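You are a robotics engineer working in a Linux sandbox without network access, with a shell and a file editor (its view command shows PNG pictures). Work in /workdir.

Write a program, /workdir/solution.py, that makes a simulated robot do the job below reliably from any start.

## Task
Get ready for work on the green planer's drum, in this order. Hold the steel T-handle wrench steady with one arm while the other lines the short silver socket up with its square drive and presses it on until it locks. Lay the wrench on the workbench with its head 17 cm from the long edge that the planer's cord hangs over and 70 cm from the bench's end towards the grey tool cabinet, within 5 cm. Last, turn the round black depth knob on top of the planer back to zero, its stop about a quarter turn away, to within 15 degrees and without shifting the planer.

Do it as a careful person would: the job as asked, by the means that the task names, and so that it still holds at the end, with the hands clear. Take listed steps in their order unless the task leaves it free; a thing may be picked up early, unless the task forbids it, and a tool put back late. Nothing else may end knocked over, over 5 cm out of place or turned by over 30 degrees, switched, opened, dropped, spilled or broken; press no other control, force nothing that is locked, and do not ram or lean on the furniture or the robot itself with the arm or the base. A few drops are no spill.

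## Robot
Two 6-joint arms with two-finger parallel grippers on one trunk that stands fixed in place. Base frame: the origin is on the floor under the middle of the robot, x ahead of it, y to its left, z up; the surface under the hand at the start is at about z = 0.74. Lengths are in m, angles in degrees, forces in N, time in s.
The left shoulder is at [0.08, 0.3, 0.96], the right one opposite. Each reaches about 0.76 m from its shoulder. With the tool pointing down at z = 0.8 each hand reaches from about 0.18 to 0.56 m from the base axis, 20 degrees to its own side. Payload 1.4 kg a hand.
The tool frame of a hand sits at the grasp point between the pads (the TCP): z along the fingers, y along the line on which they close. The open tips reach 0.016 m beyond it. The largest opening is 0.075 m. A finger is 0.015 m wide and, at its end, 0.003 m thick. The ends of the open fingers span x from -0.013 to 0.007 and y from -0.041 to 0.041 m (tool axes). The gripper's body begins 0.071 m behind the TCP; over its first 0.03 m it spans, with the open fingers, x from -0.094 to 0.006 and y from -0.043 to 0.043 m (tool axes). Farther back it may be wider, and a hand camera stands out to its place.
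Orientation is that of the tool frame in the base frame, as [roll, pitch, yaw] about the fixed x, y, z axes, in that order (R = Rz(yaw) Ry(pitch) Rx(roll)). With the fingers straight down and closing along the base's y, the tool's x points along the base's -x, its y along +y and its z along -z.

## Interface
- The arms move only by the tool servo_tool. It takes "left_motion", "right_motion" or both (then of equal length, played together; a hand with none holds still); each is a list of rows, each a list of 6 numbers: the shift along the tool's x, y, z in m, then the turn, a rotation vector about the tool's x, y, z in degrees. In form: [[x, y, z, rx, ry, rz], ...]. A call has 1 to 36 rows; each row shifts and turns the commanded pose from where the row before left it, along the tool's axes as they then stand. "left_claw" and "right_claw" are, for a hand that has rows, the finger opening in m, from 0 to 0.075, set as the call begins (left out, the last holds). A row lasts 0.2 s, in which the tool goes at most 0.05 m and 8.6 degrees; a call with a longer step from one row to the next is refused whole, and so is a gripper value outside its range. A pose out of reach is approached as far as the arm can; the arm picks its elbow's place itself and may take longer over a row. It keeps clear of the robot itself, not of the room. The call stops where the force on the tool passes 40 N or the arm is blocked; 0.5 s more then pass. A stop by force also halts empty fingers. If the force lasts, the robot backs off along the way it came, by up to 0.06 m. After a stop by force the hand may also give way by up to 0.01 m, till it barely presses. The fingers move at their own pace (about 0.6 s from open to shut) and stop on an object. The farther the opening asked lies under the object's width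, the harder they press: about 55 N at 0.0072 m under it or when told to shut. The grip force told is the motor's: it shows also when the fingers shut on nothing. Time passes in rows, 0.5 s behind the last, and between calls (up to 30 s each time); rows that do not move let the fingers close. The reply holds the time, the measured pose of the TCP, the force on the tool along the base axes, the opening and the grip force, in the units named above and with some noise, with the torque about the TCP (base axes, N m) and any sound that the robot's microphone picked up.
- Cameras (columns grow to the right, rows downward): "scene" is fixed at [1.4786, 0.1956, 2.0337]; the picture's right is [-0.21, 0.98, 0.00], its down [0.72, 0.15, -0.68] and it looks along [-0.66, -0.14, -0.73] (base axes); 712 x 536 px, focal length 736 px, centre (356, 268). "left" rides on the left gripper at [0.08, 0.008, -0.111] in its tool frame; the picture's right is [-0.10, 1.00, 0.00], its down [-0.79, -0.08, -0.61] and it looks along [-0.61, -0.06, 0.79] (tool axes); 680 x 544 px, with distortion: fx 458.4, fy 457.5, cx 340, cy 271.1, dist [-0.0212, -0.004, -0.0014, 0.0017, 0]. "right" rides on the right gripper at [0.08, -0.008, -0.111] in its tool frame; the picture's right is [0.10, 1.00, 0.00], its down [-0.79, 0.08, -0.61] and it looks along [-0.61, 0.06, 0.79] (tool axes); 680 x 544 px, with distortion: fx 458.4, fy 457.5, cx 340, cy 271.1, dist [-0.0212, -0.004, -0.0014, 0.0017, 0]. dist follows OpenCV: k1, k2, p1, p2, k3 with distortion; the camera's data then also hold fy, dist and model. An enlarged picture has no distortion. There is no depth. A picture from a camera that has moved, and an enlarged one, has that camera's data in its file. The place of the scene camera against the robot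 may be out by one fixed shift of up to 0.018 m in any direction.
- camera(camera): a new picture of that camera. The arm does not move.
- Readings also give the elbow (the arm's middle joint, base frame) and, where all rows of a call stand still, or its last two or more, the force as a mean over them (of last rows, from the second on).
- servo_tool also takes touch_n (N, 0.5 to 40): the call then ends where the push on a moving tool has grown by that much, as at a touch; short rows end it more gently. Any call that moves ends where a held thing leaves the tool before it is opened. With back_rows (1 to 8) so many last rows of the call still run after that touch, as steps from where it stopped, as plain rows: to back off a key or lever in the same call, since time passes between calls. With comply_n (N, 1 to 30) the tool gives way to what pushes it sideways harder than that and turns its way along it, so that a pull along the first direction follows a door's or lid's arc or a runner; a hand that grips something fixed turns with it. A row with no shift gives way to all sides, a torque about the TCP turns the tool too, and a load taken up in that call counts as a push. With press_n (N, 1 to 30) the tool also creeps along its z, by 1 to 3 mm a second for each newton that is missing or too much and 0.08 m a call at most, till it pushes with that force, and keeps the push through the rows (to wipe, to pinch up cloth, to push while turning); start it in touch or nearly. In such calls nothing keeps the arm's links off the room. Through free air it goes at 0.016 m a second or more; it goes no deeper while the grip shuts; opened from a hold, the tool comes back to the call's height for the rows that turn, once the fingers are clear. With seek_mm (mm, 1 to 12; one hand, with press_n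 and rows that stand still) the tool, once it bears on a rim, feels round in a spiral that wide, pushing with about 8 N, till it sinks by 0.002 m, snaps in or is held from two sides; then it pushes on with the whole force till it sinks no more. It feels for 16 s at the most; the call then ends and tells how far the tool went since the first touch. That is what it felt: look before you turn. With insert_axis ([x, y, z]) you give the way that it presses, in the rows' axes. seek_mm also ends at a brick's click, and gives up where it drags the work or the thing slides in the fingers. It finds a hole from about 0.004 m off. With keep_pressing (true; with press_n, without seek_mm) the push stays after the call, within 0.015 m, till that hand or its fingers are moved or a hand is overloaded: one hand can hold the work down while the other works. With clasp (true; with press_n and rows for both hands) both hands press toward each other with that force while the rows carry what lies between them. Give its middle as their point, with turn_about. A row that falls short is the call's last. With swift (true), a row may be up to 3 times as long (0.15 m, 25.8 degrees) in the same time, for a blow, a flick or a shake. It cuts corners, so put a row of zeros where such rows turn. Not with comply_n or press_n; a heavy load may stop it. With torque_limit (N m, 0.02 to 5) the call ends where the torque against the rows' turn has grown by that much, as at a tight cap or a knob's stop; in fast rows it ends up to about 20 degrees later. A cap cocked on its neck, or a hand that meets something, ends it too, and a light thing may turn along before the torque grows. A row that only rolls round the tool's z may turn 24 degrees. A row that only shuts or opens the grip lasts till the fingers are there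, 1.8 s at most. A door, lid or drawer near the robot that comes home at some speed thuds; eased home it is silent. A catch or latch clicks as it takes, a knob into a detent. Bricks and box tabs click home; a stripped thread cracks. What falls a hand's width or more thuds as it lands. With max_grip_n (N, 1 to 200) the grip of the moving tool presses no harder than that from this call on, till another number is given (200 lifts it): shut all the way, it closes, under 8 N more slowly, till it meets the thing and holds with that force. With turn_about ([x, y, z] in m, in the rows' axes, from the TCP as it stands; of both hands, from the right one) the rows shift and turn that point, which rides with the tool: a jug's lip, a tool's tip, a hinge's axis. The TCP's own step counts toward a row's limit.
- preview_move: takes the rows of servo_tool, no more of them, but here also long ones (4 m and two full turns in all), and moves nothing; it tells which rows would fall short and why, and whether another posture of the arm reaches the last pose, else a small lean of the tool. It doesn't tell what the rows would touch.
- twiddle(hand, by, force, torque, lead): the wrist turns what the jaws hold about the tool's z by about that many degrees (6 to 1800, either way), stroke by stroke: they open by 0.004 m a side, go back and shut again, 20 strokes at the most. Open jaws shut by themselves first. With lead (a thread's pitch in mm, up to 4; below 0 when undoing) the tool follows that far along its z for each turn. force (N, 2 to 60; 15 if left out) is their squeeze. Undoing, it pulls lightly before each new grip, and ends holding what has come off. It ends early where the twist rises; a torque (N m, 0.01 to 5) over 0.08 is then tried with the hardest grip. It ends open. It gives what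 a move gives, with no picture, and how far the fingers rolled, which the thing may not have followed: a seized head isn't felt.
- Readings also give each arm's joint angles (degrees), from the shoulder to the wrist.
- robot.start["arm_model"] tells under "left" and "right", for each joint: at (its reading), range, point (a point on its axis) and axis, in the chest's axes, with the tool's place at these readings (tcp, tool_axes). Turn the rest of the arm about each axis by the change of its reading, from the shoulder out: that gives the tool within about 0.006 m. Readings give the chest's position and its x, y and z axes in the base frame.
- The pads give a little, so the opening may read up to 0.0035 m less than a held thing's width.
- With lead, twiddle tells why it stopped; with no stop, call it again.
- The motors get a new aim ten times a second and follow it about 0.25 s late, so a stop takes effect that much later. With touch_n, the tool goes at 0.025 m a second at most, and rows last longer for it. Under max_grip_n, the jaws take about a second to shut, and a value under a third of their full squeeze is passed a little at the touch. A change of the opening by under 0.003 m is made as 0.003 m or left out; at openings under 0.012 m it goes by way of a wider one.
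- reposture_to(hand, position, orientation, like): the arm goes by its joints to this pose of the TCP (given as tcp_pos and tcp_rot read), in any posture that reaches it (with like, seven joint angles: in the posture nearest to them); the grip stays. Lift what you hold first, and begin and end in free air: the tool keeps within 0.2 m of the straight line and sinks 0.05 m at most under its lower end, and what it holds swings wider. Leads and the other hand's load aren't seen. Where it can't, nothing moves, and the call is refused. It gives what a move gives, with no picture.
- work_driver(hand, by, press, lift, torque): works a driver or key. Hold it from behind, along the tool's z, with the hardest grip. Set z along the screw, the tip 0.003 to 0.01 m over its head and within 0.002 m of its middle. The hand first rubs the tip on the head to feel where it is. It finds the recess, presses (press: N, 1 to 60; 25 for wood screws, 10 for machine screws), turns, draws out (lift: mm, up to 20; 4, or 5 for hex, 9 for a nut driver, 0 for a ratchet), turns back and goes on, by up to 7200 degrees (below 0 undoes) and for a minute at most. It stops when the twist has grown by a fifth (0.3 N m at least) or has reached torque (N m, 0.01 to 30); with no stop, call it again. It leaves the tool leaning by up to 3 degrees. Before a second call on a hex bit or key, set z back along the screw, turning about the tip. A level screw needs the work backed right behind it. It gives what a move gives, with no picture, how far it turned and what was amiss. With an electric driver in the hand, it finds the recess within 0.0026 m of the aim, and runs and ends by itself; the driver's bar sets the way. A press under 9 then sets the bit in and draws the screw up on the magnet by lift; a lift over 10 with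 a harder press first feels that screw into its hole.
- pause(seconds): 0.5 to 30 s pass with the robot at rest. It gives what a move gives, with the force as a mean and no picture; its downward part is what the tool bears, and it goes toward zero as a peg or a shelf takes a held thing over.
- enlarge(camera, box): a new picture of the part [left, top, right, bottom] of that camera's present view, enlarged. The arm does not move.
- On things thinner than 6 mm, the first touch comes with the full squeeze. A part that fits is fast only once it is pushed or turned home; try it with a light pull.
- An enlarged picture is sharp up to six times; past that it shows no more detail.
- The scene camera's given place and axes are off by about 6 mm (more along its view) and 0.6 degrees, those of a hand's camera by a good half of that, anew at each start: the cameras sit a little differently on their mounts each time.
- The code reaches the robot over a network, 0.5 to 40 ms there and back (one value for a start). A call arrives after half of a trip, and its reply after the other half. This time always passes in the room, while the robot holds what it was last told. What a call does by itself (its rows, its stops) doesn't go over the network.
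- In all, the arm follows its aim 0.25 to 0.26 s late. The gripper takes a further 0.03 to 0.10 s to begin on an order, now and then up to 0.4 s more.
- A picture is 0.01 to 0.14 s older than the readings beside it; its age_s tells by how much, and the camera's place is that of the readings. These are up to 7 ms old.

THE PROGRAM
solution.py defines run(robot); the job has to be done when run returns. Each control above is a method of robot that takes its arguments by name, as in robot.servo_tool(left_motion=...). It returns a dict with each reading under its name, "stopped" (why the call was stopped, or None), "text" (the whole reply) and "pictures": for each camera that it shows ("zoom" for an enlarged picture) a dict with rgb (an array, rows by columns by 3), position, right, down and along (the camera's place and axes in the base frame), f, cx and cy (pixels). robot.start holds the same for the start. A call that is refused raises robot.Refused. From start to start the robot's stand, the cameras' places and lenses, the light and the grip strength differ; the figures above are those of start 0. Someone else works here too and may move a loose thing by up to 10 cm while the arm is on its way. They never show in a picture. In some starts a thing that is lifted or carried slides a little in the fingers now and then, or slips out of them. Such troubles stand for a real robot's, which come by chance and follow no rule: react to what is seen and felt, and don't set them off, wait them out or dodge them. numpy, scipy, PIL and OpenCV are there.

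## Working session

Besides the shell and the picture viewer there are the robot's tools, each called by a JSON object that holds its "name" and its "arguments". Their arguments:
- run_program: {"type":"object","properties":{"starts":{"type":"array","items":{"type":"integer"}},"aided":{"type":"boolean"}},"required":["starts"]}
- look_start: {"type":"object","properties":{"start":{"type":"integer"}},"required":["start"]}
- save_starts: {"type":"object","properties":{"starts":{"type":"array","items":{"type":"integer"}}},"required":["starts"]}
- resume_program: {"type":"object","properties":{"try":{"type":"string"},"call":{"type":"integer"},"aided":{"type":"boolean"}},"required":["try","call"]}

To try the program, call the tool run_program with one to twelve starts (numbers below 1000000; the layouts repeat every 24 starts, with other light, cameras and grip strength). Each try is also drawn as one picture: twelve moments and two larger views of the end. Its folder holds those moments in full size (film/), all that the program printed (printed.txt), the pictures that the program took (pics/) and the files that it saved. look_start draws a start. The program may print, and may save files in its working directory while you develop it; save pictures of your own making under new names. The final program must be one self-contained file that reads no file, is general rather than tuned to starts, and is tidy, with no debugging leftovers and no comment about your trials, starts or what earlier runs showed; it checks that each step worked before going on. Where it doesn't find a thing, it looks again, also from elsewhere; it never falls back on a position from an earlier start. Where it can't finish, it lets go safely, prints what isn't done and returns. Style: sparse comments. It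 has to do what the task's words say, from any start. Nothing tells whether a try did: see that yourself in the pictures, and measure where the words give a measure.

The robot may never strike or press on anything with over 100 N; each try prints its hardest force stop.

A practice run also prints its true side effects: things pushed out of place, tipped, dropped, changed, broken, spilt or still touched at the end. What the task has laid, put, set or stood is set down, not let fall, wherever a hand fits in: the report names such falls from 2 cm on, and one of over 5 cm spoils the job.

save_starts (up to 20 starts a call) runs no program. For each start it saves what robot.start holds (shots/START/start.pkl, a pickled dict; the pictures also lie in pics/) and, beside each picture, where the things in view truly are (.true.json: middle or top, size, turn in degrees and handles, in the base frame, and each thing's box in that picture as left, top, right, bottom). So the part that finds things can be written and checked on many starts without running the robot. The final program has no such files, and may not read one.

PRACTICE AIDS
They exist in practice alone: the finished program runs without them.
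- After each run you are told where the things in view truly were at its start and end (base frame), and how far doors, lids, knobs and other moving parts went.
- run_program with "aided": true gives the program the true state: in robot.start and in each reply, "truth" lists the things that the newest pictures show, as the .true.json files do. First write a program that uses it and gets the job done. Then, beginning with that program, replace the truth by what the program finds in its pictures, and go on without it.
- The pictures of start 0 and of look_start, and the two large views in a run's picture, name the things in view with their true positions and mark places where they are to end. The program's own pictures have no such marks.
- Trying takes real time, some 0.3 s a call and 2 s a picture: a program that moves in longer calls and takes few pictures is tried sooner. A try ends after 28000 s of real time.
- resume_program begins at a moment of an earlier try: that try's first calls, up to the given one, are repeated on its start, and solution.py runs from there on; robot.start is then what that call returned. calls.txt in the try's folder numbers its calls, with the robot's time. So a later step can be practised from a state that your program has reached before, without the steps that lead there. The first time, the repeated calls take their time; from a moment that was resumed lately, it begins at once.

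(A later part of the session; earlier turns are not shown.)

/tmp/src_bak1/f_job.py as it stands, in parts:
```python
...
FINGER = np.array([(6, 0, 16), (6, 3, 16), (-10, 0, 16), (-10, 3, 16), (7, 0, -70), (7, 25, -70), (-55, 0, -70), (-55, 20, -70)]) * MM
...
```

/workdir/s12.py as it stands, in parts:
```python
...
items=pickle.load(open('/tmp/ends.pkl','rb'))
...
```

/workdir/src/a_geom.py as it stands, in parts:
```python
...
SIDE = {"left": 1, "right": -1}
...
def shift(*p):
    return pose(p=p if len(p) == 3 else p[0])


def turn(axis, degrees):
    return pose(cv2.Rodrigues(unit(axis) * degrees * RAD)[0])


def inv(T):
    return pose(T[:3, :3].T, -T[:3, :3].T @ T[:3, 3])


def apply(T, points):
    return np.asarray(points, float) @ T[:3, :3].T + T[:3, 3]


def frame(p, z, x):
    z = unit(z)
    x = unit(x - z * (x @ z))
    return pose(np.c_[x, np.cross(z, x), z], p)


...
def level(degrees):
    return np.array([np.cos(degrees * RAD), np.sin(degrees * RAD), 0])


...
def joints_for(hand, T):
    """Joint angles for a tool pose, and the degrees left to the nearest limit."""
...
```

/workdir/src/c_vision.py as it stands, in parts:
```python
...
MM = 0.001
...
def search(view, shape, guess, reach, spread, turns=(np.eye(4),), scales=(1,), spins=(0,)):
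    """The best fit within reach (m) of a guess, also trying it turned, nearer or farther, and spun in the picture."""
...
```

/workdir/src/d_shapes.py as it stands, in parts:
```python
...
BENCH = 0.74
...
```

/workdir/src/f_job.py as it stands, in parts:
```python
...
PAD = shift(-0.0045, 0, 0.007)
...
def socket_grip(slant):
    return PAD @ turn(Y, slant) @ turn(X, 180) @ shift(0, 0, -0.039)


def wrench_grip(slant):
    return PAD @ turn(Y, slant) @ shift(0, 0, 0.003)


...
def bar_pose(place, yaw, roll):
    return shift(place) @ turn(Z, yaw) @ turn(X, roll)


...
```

{"name": "run_program", "arguments": {"starts": [37]}}

```text
start 37: the program ran to its end; ended at 2 s after 74 calls; force stops 0; side effects: none; picture: runs/033_start37/film.png
truly, at the start (base frame, m): sliding t-handle middle [0.493, -0.107, 0.781], turned -45.0 degrees; workbench middle top [0.5, 0.08, 0.74], turned -90.0 degrees; planer depth knob middle [0.583, 0.272, 0.814], turned to 90.0 degrees (shut 0.0, open 240.0); ten millimetre socket middle [0.42, -0.25, 0.762], turned -90.0 degrees; try square middle [0.331, 0.434, 0.744], turned 48.0 degrees; planer front shoe middle [0.583, 0.278, 0.744], slid to 0.0007 (shut 0.0, open 0.002); electric planer middle [0.575, 0.408, 0.813], turned -89.0 degrees; t-handle bar middle [0.493, -0.104, 0.788], slid to -0.0 (shut 0.115, open -0.111); steel parts dish middle [0.5, -0.1, 0.761], turned -90.0 degrees; wax tin lid middle [0.5, -0.6, 0.767], turned -90.0 degrees; wax tin middle [0.5, -0.6, 0.755], turned -90.0 degrees; clamp bolt middle [0.648, 0.099, 0.745], turned -64.0 degrees
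truly, at the end (base frame, m): sliding t-handle middle [0.493, -0.107, 0.781], turned -45.0 degrees; workbench middle top [0.5, 0.08, 0.74], turned -90.0 degrees; planer depth knob middle [0.583, 0.272, 0.814], turned to 90.0 degrees (shut 0.0, open 240.0); ten millimetre socket middle [0.42, -0.25, 0.762], turned -90.0 degrees; try square middle [0.331, 0.434, 0.744], turned 48.0 degrees; planer front shoe middle [0.583, 0.278, 0.744], slid to 0.0007 (shut 0.0, open 0.002); electric planer middle [0.575, 0.408, 0.813], turned -89.0 degrees; t-handle bar middle [0.493, -0.104, 0.788], slid to -0.0 (shut 0.115, open -0.111); steel parts dish middle [0.5, -0.1, 0.761], turned -90.0 degrees; wax tin lid middle [0.5, -0.6, 0.767], turned -90.0 degrees; wax tin middle [0.5, -0.6, 0.755], turned -90.0 degrees; clamp bolt middle [0.648, 0.099, 0.745], turned -64.0 degrees
truly, parts that move: planer depth knob turns from 0 (shut) to 240 (open) degrees: 90 at the start, 90 to 90 on the way, 90 at the end; planer front shoe slides from 0 (shut) to 2 (open) mm: 0.7 at the start, 0.7 to 0.7 on the way, 0.7 at the end; t-handle bar slides from 115 (shut) to -111 (open) mm: -0 at the start, -0 to -0 on the way, -0 at the end
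and would fall short: row 31, 32, 33, 34 (row 31: the arm would meet the robot's body; short by 0.012 m and 0.0 degrees; no clear posture reaches the last pose from here)
0.2 0 0 0.9 x0 0.46 x1 0.13 every row is in reach
0.2 0 15 0.76 x0 0.46 x1 0.13 left hand would fall short: row 18, 19, 20, 21, 22, 23, 24, 25, 26, 27, 28, 29, 30, 31, 32, 33, 34 (row 18: the arm would meet the robot's body; short by 0.007 m and 0.0 degrees; no clear posture reaches the last pose from here)
0.2 0 15 0.82 x0 0.46 x1 0.13 left hand would fall short: row 30, 31, 32, 33, 34 (row 30: the arm would meet the robot's body; short by 0.013 m and 0.0 degrees; no clear posture reaches the last pose from here)
0.2 0 15 0.9 x0 0.46 x1 0.13 left hand would fall short: row 34 (row 34: the arm would meet the robot's body; short by 0.01 m and 0.0 degrees; no clear posture reaches the last pose from here; it does with the tool turned by [0.0, 15.0, 0.0] degrees about the base axes)
0.2 0 30 0.76 x0 0.46 x1 0.17 left hand would fall short: row 16, 17, 18, 19, 20, 21, 22, 23, 24, 25, 26, 27, 28, 29, 30 (row 16: the arm would meet the robot's body; short by 0.005 m and 0.0 degrees; no clear posture reaches the last pose from here)
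0.2 0 30 0.82 x0 0.46 x1 0.13 left hand would fall short: row 23, 24, 25, 26, 27, 28, 29, 30, 31, 32, 33, 34 (row 23: the arm would meet the robot's body; short by 0.006 m and 0.0 degrees; no clear posture reaches the last pose from here)
0.2 0 30 0.9 x0 0.46 x1 0.13 left hand would fall short: row 32, 33, 34 (row 32: the arm would meet the robot's body; short by 0.004 m and 0.0 degrees; no clear posture reaches the last pose from here; it does with the tool turned by [0.0, 30.0, 0.0] degrees about the base axes)
0.2 0 50 0.76 x0 0.46 x1 0.13 left hand would fall short: row 17, 18, 19, 20, 21, 22 (row 17: the arm would meet the robot's body; short by 0.005 m and 0.0 degrees; no clear posture reaches the last pose from here)
0.2 0 50 0.82 x0 0.46 x1 0.13 left hand would fall short: row 15, 16, 17, 18, 19, 20, 21, 22, 23, 24, 25, 26, 27, 28, 29, 30, 31, 32, 33, 34 (row 15: the arm would meet the robot's body; short by 0.005 m and 0.0 degrees; no clear posture reaches the last pose from here)
0.2 0 50 0.9 x0 0.46 x1 0.13 left hand would fall short: row 32, 33, 34 (row 32: the arm would meet the robot's body; short by 0.009 m and 0.0 degrees; no clear posture reaches the last pose from here; it does with the tool turned by [14.0, 21.0, 16.0] degrees about the base axes)
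```

```bash
cd /workdir && python - <<'E'
import re
rows={}
for l in open('runs/033_start37/printed.txt'):
    if l.startswith('{'): print(l[:400]); continue
    p=l.split()
    if p[4]=='none': r='none'
    else:
        x0=float(p[5]); m=re.search(r'short: row (\d+)',l)
        r='%.2f..%s'%(x0,('%.2f'%(x0-.01*(int(m.group(1))-2))+('b' if 'body' in l else '?')) if m else p[7]+' ')
    rows.setdefault((p[0],p[1],p[2]),[]).append(r)
for k,v in rows.items(): print(k,v)
E
```

```text
{'stopped': None, 'text': "left hand would fall short: row 22, 23, 24 (row 22: the arm would meet the robot's body; short by 0.009 m and 0.0 degrees; no clear posture reaches the last pose from here)", 'left hand would fall short': "row 22, 23, 24 (row 22: the arm would meet the robot's body; short by 0.009 m and 0.0 degrees; no clear posture reaches the last pose from here)"}

('0.02', '-4', '-25') ['0.36..0.16b', '0.33..0.18b', '0.27..0.13 ']
('0.02', '-4', '0') ['0.46..0.18b', '0.45..0.18b', '0.42..0.13 ']
('0.02', '-4', '15') ['0.46..0.30b', '0.46..0.19b', '0.46..0.13 ']
('0.02', '-4', '30') ['0.46..0.32b', '0.46..0.20b', '0.46..0.13 ']
('0.02', '-4', '50') ['0.46..0.30b', '0.46..0.33b', '0.46..0.13 ']
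('0.02', '-35', '-25') ['0.32..0.19b', '0.29..0.20b', '0.20..0.13 ']
('0.02', '-35', '0') ['0.46..0.21b', '0.45..0.20b', '0.41..0.13 ']
('0.02', '-35', '15') ['0.46..0.27b', '0.46..0.21b', '0.46..0.13 ']
('0.02', '-35', '30') ['0.46..0.29b', '0.46..0.22b', '0.46..0.13 ']
('0.02', '-35', '50') ['0.46..0.28b', '0.46..0.30b', '0.46..0.13 ']
('0.02', '25', '-25') ['0.41..0.18b', '0.40..0.19b', '0.36..0.13 ']
('0.02', '25', '0') ['0.46..0.20b', '0.46..0.20b', '0.44..0.13 ']
('0.02', '25', '15') ['0.46..0.29b', '0.46..0.21b', '0.46..0.13 ']
('0.02', '25', '30') ['0.46..0.31b', '0.46..0.22b', '0.46..0.13 ']
('0.02', '25', '50') ['0.46..0.29b', '0.46..0.32b', '0.46..0.19 ']
('-0.1', '-30', '-25') ['0.17..0.18b', '0.14..0.15b', 'none']
('-0.1', '-30', '0') ['0.34..0.20b', '0.33..0.20b', '0.28..0.13 ']
('-0.1', '-30', '15') ['0.44..0.28b', '0.42..0.21b', '0.39..0.13 ']
('-0.1', '-30', '30') ['0.46..0.30b', '0.46..0.22b', '0.46..0.13 ']
('-0.1', '-30', '50') ['0.46..0.28b', '0.46..0.31b', '0.46..0.13 ']
('0.2', '0', '-25') ['0.43..0.16b', '0.41..0.18b', '0.35..0.13 ']
('0.2', '0', '0') ['0.46..0.19b', '0.46..0.17b', '0.46..0.13 ']
('0.2', '0', '15') ['0.46..0.30b', '0.46..0.18b', '0.46..0.14b']
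('0.2', '0', '30') ['0.46..0.32b', '0.46..0.25b', '0.46..0.16b']
('0.2', '0', '50') ['0.46..0.31b', '0.46..0.33b', '0.46..0.16b']
```

```bash
cd /workdir && export OMP_NUM_THREADS=1 && cat > m5.py <<'E'
exec(open('dev.py').read()); exec(open('src/f_job.py').read())
from scipy.spatial import cKDTree
def bar_grip(along,lean,side=4):
    return PAD@shift(0,0,.001)@turn(Y,lean)@turn(X,-90-side)@shift(-along,0,0)
rng=np.random.default_rng(0)
def cloud(T,width):
    w=rng.dirichlet(np.ones(len(FINGER))*.12,6000)
    return np.vstack([apply(T,(w@FINGER*MM+width/2*Y)*[1,s,1]) for s in (1,-1)])
rights=[cKDTree(cloud(inv(wrench_grip(s)),.0208)) for s in (25,45)]
goals=[(.42,-.027),(.44,-.05),(.42,.023),(.35,.04)]
for along,lean in ((.034,30),(.034,15),(.04,15),(.04,10),(.045,5),(.045,0),(-.034,0),(-.034,15),(-.04,15),(-.04,25),(-.05,25)):
        row=[]; G=bar_grip(along,lean)
        for g in goals:
            row.append(min(joints_for('left',bar_pose(np.r_[g,z],176,84)@inv(G))[1] for z in (.741,.82)))
        ho=[]
        for p in ((.47,.04,.96),(.44,.04,.92),(.42,.04,.88)):
            T=bar_pose(np.array(p),172,90)@inv(G)
            ho.append(min(joints_for('left',U)[1] for U in (T,T@shift(0,0,-.045),shift(0,.07,0)@T@shift(0,0,-.07))))
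        P=np.vstack([cloud(inv(G),w) for w in (.012,.03)])
        head=(np.hypot(P[:,0],P[:,1])-.0108)[P[:,2]>-.018].min()
        low=apply(bar_pose(np.array([0,0,.0108]),176,84),P)[:,2].min()
        cam=apply(bar_pose(np.array([.37,.02,.751]),176,84)@inv(G),[.08,.008,-.111])
        print(along,lean,np.array(row).round(0),np.array(ho).round(0),'right finger %.1f %.1f head %.1f bench %.1f'%(*[r.query(P)[0].min()*1e3 for r in rights],head*1e3,low*1e3),cam)
for p in ((.47,.04,.96),(.44,.04,.92),(.42,.04,.88)):
    print([joints_for('right',bar_pose(np.array(p),172,90)@inv(wrench_grip(s)))[1].round() for s in (25,35,45)],[apply(bar_pose(np.array(p),172,90)@inv(wrench_grip(s)),[.08,0,-.111]) for s in (25,45)])
E
python m5.py
```

```text
0.034 30 [59. 55. 64. 48.] [34. 43. 52.] right finger 7.1 0.1 head 16.6 bench 0.7 [0.2  0.04 0.81]
0.034 15 [39. 33. 46. 52.] [ 9. 22. 32.] right finger 1.0 0.1 head 14.2 bench 1.8 [0.22 0.03 0.84]
0.04 15 [40. 34. 46. 52.] [10. 22. 32.] right finger 5.9 0.1 head 19.8 bench 1.8 [0.22 0.04 0.84]
0.04 10 [33. 26. 40. 47.] [-1. 15. 26.] right finger 3.5 0.2 head 18.3 bench 2.3 [0.23 0.03 0.85]
0.045 5 [27. 19. 34. 42.] [-21.   8.  19.] right finger 4.7 0.3 head 20.8 bench 2.9 [0.23 0.03 0.86]
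0.045 0 [20.  8. 27. 37.] [-42.  -1.  12.] right finger 2.3 0.2 head 18.6 bench 3.5 [0.24 0.03 0.87]
-0.034 0 [-32. -61.   5.  27.] [-102.  -58.  -22.] right finger 14.4 19.1 head 14.7 bench 3.5 [0.32 0.03 0.87]
-0.034 15 [ 28. -10.  37.  47.] [-30.  12.  26.] right finger 9.4 15.0 head 13.1 bench 1.8 [0.29 0.03 0.84]
-0.04 15 [ 27. -15.  36.  47.] [-35.  11.  25.] right finger 14.8 20.7 head 18.9 bench 1.8 [0.3  0.03 0.84]
-0.04 25 [45. 31. 53. 60.] [16. 32. 43.] right finger 10.4 16.2 head 16.2 bench 1.0 [0.28 0.03 0.82]
-0.05 25 [44. 25. 52. 60.] [13. 31. 42.] right finger 18.7 25.1 head 25.2 bench 1.0 [0.29 0.03 0.82]
[np.float64(17.0), np.float64(14.0), np.float64(13.0)] [array([ 0.33, -0.02,  0.96]), array([0.32, 0.03, 0.96])]
[np.float64(5.0), np.float64(2.0), np.float64(0.0)] [array([ 0.3 , -0.02,  0.92]), array([0.29, 0.03, 0.92])]
[np.float64(-5.0), np.float64(-9.0), np.float64(-11.0)] [array([ 0.28, -0.02,  0.88]), array([0.27, 0.03, 0.88])]
```

```bash
cd /workdir && export OMP_NUM_THREADS=1 && cat > m6.py <<'E'
exec(open('dev.py').read()); exec(open('src/f_job.py').read())
def room(hand,T):
    cam=apply(T,[.08,0,-.111]); 
    beam=max(cam[0]-.2,cam[2]-.87)*1000
    return min(joints_for(hand,T)[1],beam,(cam[2]-BENCH-.04)*1000,(apply(T,[-.094,0,-.071])[2]-BENCH)*1000)
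for place in ((.47,.09),(.42,.08),(.35,.0),(.55,.1),(.45,.2),(.45,-.15),(.45,-.3),(.33,-.2)):
    row=''
    for az in range(0,360,15):
        best=[]
        for hand in SIDE:
            for s in (-60,60):
                for roll in (0,-12,12):
                    S=frame(np.r_[place,BENCH+.0108]-.02*level(az),level(az),np.sign(s)*Z)@turn(Z,roll)
                    T=S@inv(socket_grip(s))
                    best.append((min(room(hand,U) for U in (T,T@shift(0,0,-.065),shift(0,0,.06)@T)),hand[0]+('+' if s>0 else '-')))
        m,w=max(best); row+=' %s%3d'%(w,m)
    print(place,row)
for hand in SIDE:
  for st in ((.41,.08),(.36,.13)):
    for s in (-60,60):
        row=''
        for az in range(-180,180,15):
            S=shift(*st,BENCH)@turn(Z,az+180)@turn(Y,np.sign(s)*12)
            T=S@inv(socket_grip(s))
            row+='%4d'%min(room(hand,U) for U in (T,shift(0,0,.03)@T@shift(0,0,-.06),shift(0,0,.09)@T))
        print(hand,st,s,row, T[2,2])
E
python m6.py; grep -h "wrench width" runs/0{27,28,29,30}*/notes.txt | awk '{print $5,$6}' | sort | uniq -c;  grep -h "bench" runs/030*/notes.txt | cut -c1-80
```

```text
(0.47, 0.09)  l--93 l--53 l--25 l+  7 l+ 32 l+ 33 l- 30 l- 30 l- 30 l- 30 l- 30 l- 30 r- 30 r- 30 r- 30 r- 30 l+ 33 r- 30 r- 30 r- 29 r- 29 r- -6 r--44 r--99
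(0.42, 0.08)  l--49 l--28 l+  3 l+ 24 l+ 33 l+ 31 l- 30 l- 30 l- 30 l- 30 l- 30 r- 30 r- 30 r- 30 r- 30 l+ 33 l+ 33 r- 30 r- 30 r- 30 r- 29 r+ 25 r- -2 r--48
(0.35, 0.0)  r--28 l+  4 l+ 24 l+ 33 l+ 32 l- 30 l- 30 l- 30 l- 30 r+ 33 r+ 33 r+ 17 l+  0 l+ 17 l+ 33 l+ 33 r- 30 r- 30 r- 30 r- 30 r+ 32 r+ 33 r+ 24 r+  4
(0.55, 0.1)  l--170 l--132 l--86 l--33 l-  4 l+ 33 l- 29 l- 30 l- 30 l- 30 l- 30 l- 30 l- 30 l- 30 l- 30 l- 30 l+ 33 r- 20 r-  5 r+-11 r--49 r--80 r--122 r--177
(0.45, 0.2)  l--62 l--42 l--30 l+  6 l+ 25 l+ 33 l+ 33 l- 30 l- 30 l- 30 l- 30 l- 30 l- 30 l- 30 l- 30 l- 30 l+ 33 l+ 33 l+ 26 l+  8 r+-19 l--40 l--61 l--67
(0.45, -0.15)  r--66 r--81 l--57 l--23 l+ 21 l- 29 l- 29 r+ 33 r+ 33 r- 30 r- 30 r- 30 r- 30 r- 30 r- 30 r- 30 r- 30 r- 30 r- 30 r+ 33 r+ 31 r+ 11 r--24 r--45
(0.45, -0.3)  r--54 r--51 r--41 r+-17 r+ 11 r+ 28 r+ 33 r+ 33 r- 30 r- 30 r- 30 r- 30 r- 30 r- 30 r- 30 r- 30 r- 30 r+ 33 r+ 33 r+ 28 r+ 11 r+-17 r--41 r--51
(0.33, -0.2)  r+  4 r+  0 l-  7 l- 29 l- 29 l- 30 r+ 33 r+ 33 r+ 33 r+ 33 r+ 16 r+ -2 l+ 11 l+ 27 r- -2 r- 17 r- 29 r- 30 r+ 33 r+ 33 r+ 33 r+ 31 r+ 20 r+ 11
left (0.41, 0.08) -60  -39 -22 -22 -22 -57-118-166-203-229-244-248-241-223-194-153-102 -37 -22 -22 -25 -43 -54 -60 -51 -0.3090169943761426
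left (0.41, 0.08) 60 -200-172-135 -86 -45 -45 -45 -45 -45 -45 -45 -45 -45 -45 -45 -45 -45-101-147-181-206-221-227-217 -0.3090169943761426
left (0.36, 0.13) -60  -37 -22 -22 -22 -22 -50 -96-132-158-174-180-175-160-134 -99 -53 -22 -22 -22 -22 -36 -51 -76 -54 -0.3090169943761426
left (0.36, 0.13) 60 -136-112 -79 -45 -45 -45 -45 -45 -45 -45 -45 -45 -45 -45 -45 -45 -45 -45 -77-111-135-151-159-151 -0.3090169943761426
right (0.41, 0.08) -60  -26 -43 -53 -60 -55 -46 -32 -22 -22-118-191-248-292-324-344-352-347-331-303-263-211-143 -51 -22 -0.3090169943761426
right (0.41, 0.08) 60 -271-301-320-330-324-308-282-244-195-132 -45 -45 -45 -45 -45 -45 -45 -45 -45 -45 -45-107-177-230 -0.3090169943761426
right (0.36, 0.13) -60  -22 -36 -48 -57 -59 -51 -41 -22 -22 -75-163-227-278-316-342-357-359-349-327-293-246-187-109 -22 -0.3090169943761426
right (0.36, 0.13) 60 -259-295-319-333-336-325-304-273-229-174 -99 -45 -45 -45 -45 -45 -45 -45 -45 -45 -45 -65-150-212 -0.3090169943761426
     29 25 180
 19  34.5 bench [0.261 0.009 0.74 ] 2.00 -0.65
 19  33.8 bench [ 0.237 -0.002  0.74 ] -0.50 -0.72
 20  35.8 bench [0.187 0.    0.74 ] 0 -0.67
 20  36.5 bench [ 0.171 -0.001  0.74 ] -0.50 -0.67
 20  36.3 bench [0.25 0.   0.74] 0 -0.70
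 19  34.2 bench [ 0.237 -0.002  0.74 ] -0.50 -0.73
 19  34.0 bench [0.183 0.005 0.74 ] 1.50 -0.66
 20  35.7 bench [0.19 0.   0.74] 0 -0.71
 18  31.9 bench [0.24  0.002 0.74 ] 0.50 -0.68
 20  36.0 bench [0.219 0.002 0.74 ] 0.50 -0.67
```

```bash
cd /workdir && export OMP_NUM_THREADS=1 && sed -i 's/turn(Y,np.sign(s)\*12)/turn(Y,-np.sign(s)*12)/; s/for place in ((.47,.09),.*/for place in ():/' m6.py && python m6.py
```

```text
left (0.41, 0.08) -60  -25  -5  17  23   3 -38 -84-120-144-159-162-156-138-110 -72 -19  10  23  10 -11 -31 -48 -59 -43 -0.6691306063594809
left (0.41, 0.08) 60 -104 -77 -45 -12   3  14  14  14  14  14  14  14  14  14  14  14  -1 -16 -55 -85-110-129-137-125 -0.6691306063594809
left (0.36, 0.13) -60  -25  -3  20  23  16   0 -17 -49 -74 -89 -94 -90 -75 -51 -18  -1  15  23  21  -1 -24 -43 -61 -44 -0.6691306063594809
left (0.36, 0.13) 60  -47 -39 -29 -18  -3  14  14  14  14  14   3  -5  -5  -5   3  14  -2 -17 -28 -38 -46 -59 -70 -60 -0.6691306063594809
right (0.41, 0.08) -60  -10 -29 -45 -59 -50 -34 -16   4  22 -45-112-167-209-239-258-265-261-246-219-181-131 -68   8  11 -0.6691306063594809
right (0.41, 0.08) 60 -175-204-226-239-231-211-184-152-109 -54  10  14  14  14  14  14  14  14  14  14  14 -34 -93-139 -0.6691306063594809
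right (0.36, 0.13) -60    0 -20 -37 -52 -57 -42 -26  -7  14 -13 -86-147-196-232-257-270-272-263-242-210-165-109 -39  22 -0.6691306063594809
right (0.36, 0.13) 60 -165-196-223-241-245-230-206-177-139 -91 -30  -5  -5  -5   3  14  14  14  14  14  14  -6 -71-124 -0.6691306063594809
```

```bash
cd /workdir && export OMP_NUM_THREADS=1 && cat > m5.py <<'E'
exec(open('dev.py').read()); exec(open('src/f_job.py').read())
from scipy.spatial import cKDTree
def bar_grip(along,lean,side=4):
    return PAD@shift(0,0,.001)@turn(Y,lean)@turn(X,-90-side)@shift(-along,0,0)
rng=np.random.default_rng(0)
def cloud(T,width):
    w=rng.dirichlet(np.ones(len(FINGER))*.12,5000)
    return np.vstack([apply(T,(w@FINGER*MM+width/2*Y)*[1,s,1]) for s in (1,-1)])
for along,lean in ((-.04,25),(-.045,25),(-.045,28),(-.05,28)):
    G=bar_grip(along,lean); P=cloud(inv(G),.012); Q=np.vstack([cloud(inv(G)@shift(0,0,-b),.03) for b in (0,.02)])
    print(along,lean,'approach %.1f'%(1e3*cKDTree(cloud(inv(wrench_grip(25)),.0208)).query(Q)[0].min()),
      [['%.1f'%(1e3*cKDTree(cloud(inv(wrench_grip(25))@shift(0,0,-b),w)).query(P)[0].min()) for b in (0,.015,.03)] for w in (.032,.04)])
E
python m5.py; grep -h " dial " runs/0{27,28,29,30}*/notes.txt | awk '{print $4}' | sort -n | head -8 | tr '\n' ' '; echo; grep -h " hunt " runs/0{29,30}*/notes.txt | awk '{print $4,$5}' | sort | uniq -c | tr '\n' ';'; sed -n 1,60p dev.py
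```

```text
-0.04 25 approach 10.0 [['9.8', '18.1', '26.4'], ['7.9', '16.1', '24.8']]
-0.045 25 approach 14.3 [['13.7', '22.5', '30.8'], ['12.0', '20.5', '29.0']]
-0.045 28 approach 13.1 [['12.5', '20.4', '28.7'], ['10.3', '18.5', '26.6']]
-0.05 28 approach 17.0 [['15.9', '24.4', '32.7'], ['14.0', '22.2', '30.7']]
dial dial dial dial 2.11 2.13 2.14 2.16 
      2 socket 0.18;      1 socket 0.19;      2 socket 0.20;      1 socket 0.22;      1 socket 0.24;      1 socket 0.28;      1 socket 0.38;      1 socket 0.42;      1 socket 0.44;      2 socket 0.45;      2 socket 0.46;      4 socket 0.47;      1 socket 0.48;      5 socket 0.49;      3 socket 0.50;      1 socket 0.51;      3 socket 0.52;      5 socket 0.53;      2 socket 0.54;      1 socket 0.55;      1 wrench 0.14;      1 wrench 0.16;      3 wrench 0.17;      2 wrench 0.18;      1 wrench 0.19;      1 wrench 0.20;      2 wrench 0.21;      1 wrench 0.23;      1 wrench 0.24;      1 wrench 0.25;      1 wrench 0.30;      1 wrench 0.31;      1 wrench 0.39;      1 wrench 0.40;      1 wrench 0.42;      3 wrench 0.43;      1 wrench 0.44;      4 wrench 0.46;      2 wrench 0.48;      1 wrench 0.50;      2 wrench 0.51;      1 wrench 0.52;      2 wrench 0.53;      1 wrench 0.56;      3 wrench 0.58;      1 wrench 0.59;      5 wrench 0.60;      1 wrench 0.61;      1 wrench 0.62;      2 wrench 0.63;import json,pickle,sys,time,glob,os
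from PIL import Image
for f in ('a_geom','b_body','c_vision','d_shapes','e_bench'):
    if os.path.exists(f'/workdir/src/{f}.py'): exec(open(f'/workdir/src/{f}.py').read())
np.set_printoptions(precision=2,suppress=True,linewidth=170)
def pic(path):
    p=json.load(open(path[:-4]+'.json')); p={k:(np.array(v) if isinstance(v,list) else v) for k,v in p.items()}
    p['rgb']=np.array(Image.open(path).convert('RGB')); return p
def draw(view,items,scale=1,crop=None,text=''):
    im=cv2.resize(view.rgb,None,fx=scale,fy=scale,interpolation=cv2.INTER_CUBIC)
    for k,(shape,T) in enumerate(items):
        _,px,n=view.outline(shape,T,7/scale)
        for p in px: cv2.circle(im,tuple((((p+.5)*scale-.5)*8).round().clip(-1e6,1e6).astype(int).tolist()),7,[(255,0,0),(0,255,0),(0,100,255),(255,0,255)][k%4],-1,cv2.LINE_AA,3)
    if crop: im=im[int(crop[1]*scale):int(crop[3]*scale),int(crop[0]*scale):int(crop[2]*scale)].copy()
    cv2.putText(im,text,(4,18),0,0.6,(255,0,255),2)
    return im
def sheet(ims,cols,out='view/a.png',width=1800):
    h=max(i.shape[0] for i in ims); w=max(i.shape[1] for i in ims); rows=-(-len(ims)//cols)
    W=np.zeros((h*rows,w*cols,3),np.uint8)
    for k,i in enumerate(ims): W[k//cols*h:k//cols*h+i.shape[0],k%cols*w:k%cols*w+i.shape[1]]=i
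    if W.shape[1]>width: W=cv2.resize(W,None,fx=width/W.shape[1],fy=width/W.shape[1],interpolation=cv2.INTER_AREA)
    Image.fromarray(W).save(out)
def tw(T): return (twist(T)*[1e3,1e3,1e3,1,1,1]).round(2)
def pictures_of(run):
    """(file, log index, reply with latest readings and truth) for each picture taken"""
    log=pickle.load(open(f'runs/{run}/log.pkl','rb'))
    files=sorted((f for f in glob.glob(f'runs/{run}/pics/*.png') if not os.path.basename(f).startswith('000')),key=lambda f:int(os.path.basename(f).split('_')[0]))
    out=[];state={};truth={}
    for i,(n,kw,o) in enumerate(log):
        if 'left_tcp_pos' in o: state=o
        truth=dict(truth,**{t['name']:t for t in o.get('truth') or []})
        if n in('camera','enlarge'): out.append([None,i,kw['camera'],state,truth])
    files=files[len(files)-len(out):]
    for o,f in zip(out,files): o[0]=f
    return out
def fits_of(run):
    """call, name, View, poses for each noted fit"""
    out=[]; P={i:f for f,i,c,st,tr in pictures_of(run)}; F=pickle.load(open(f'runs/{run}/fits.pkl','rb'))
    base=0 if all(f[0] in P for f in F) else F[0][0]-min(P,key=lambda i:np.abs(View(pic(P[i])).T-F[0][2]).sum())
    for n,name,T,poses,covers in F:
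        v=View(pic(P[n-base])); v.T=T; v.covers=covers; out.append((n,name,v,poses))
    return out
```

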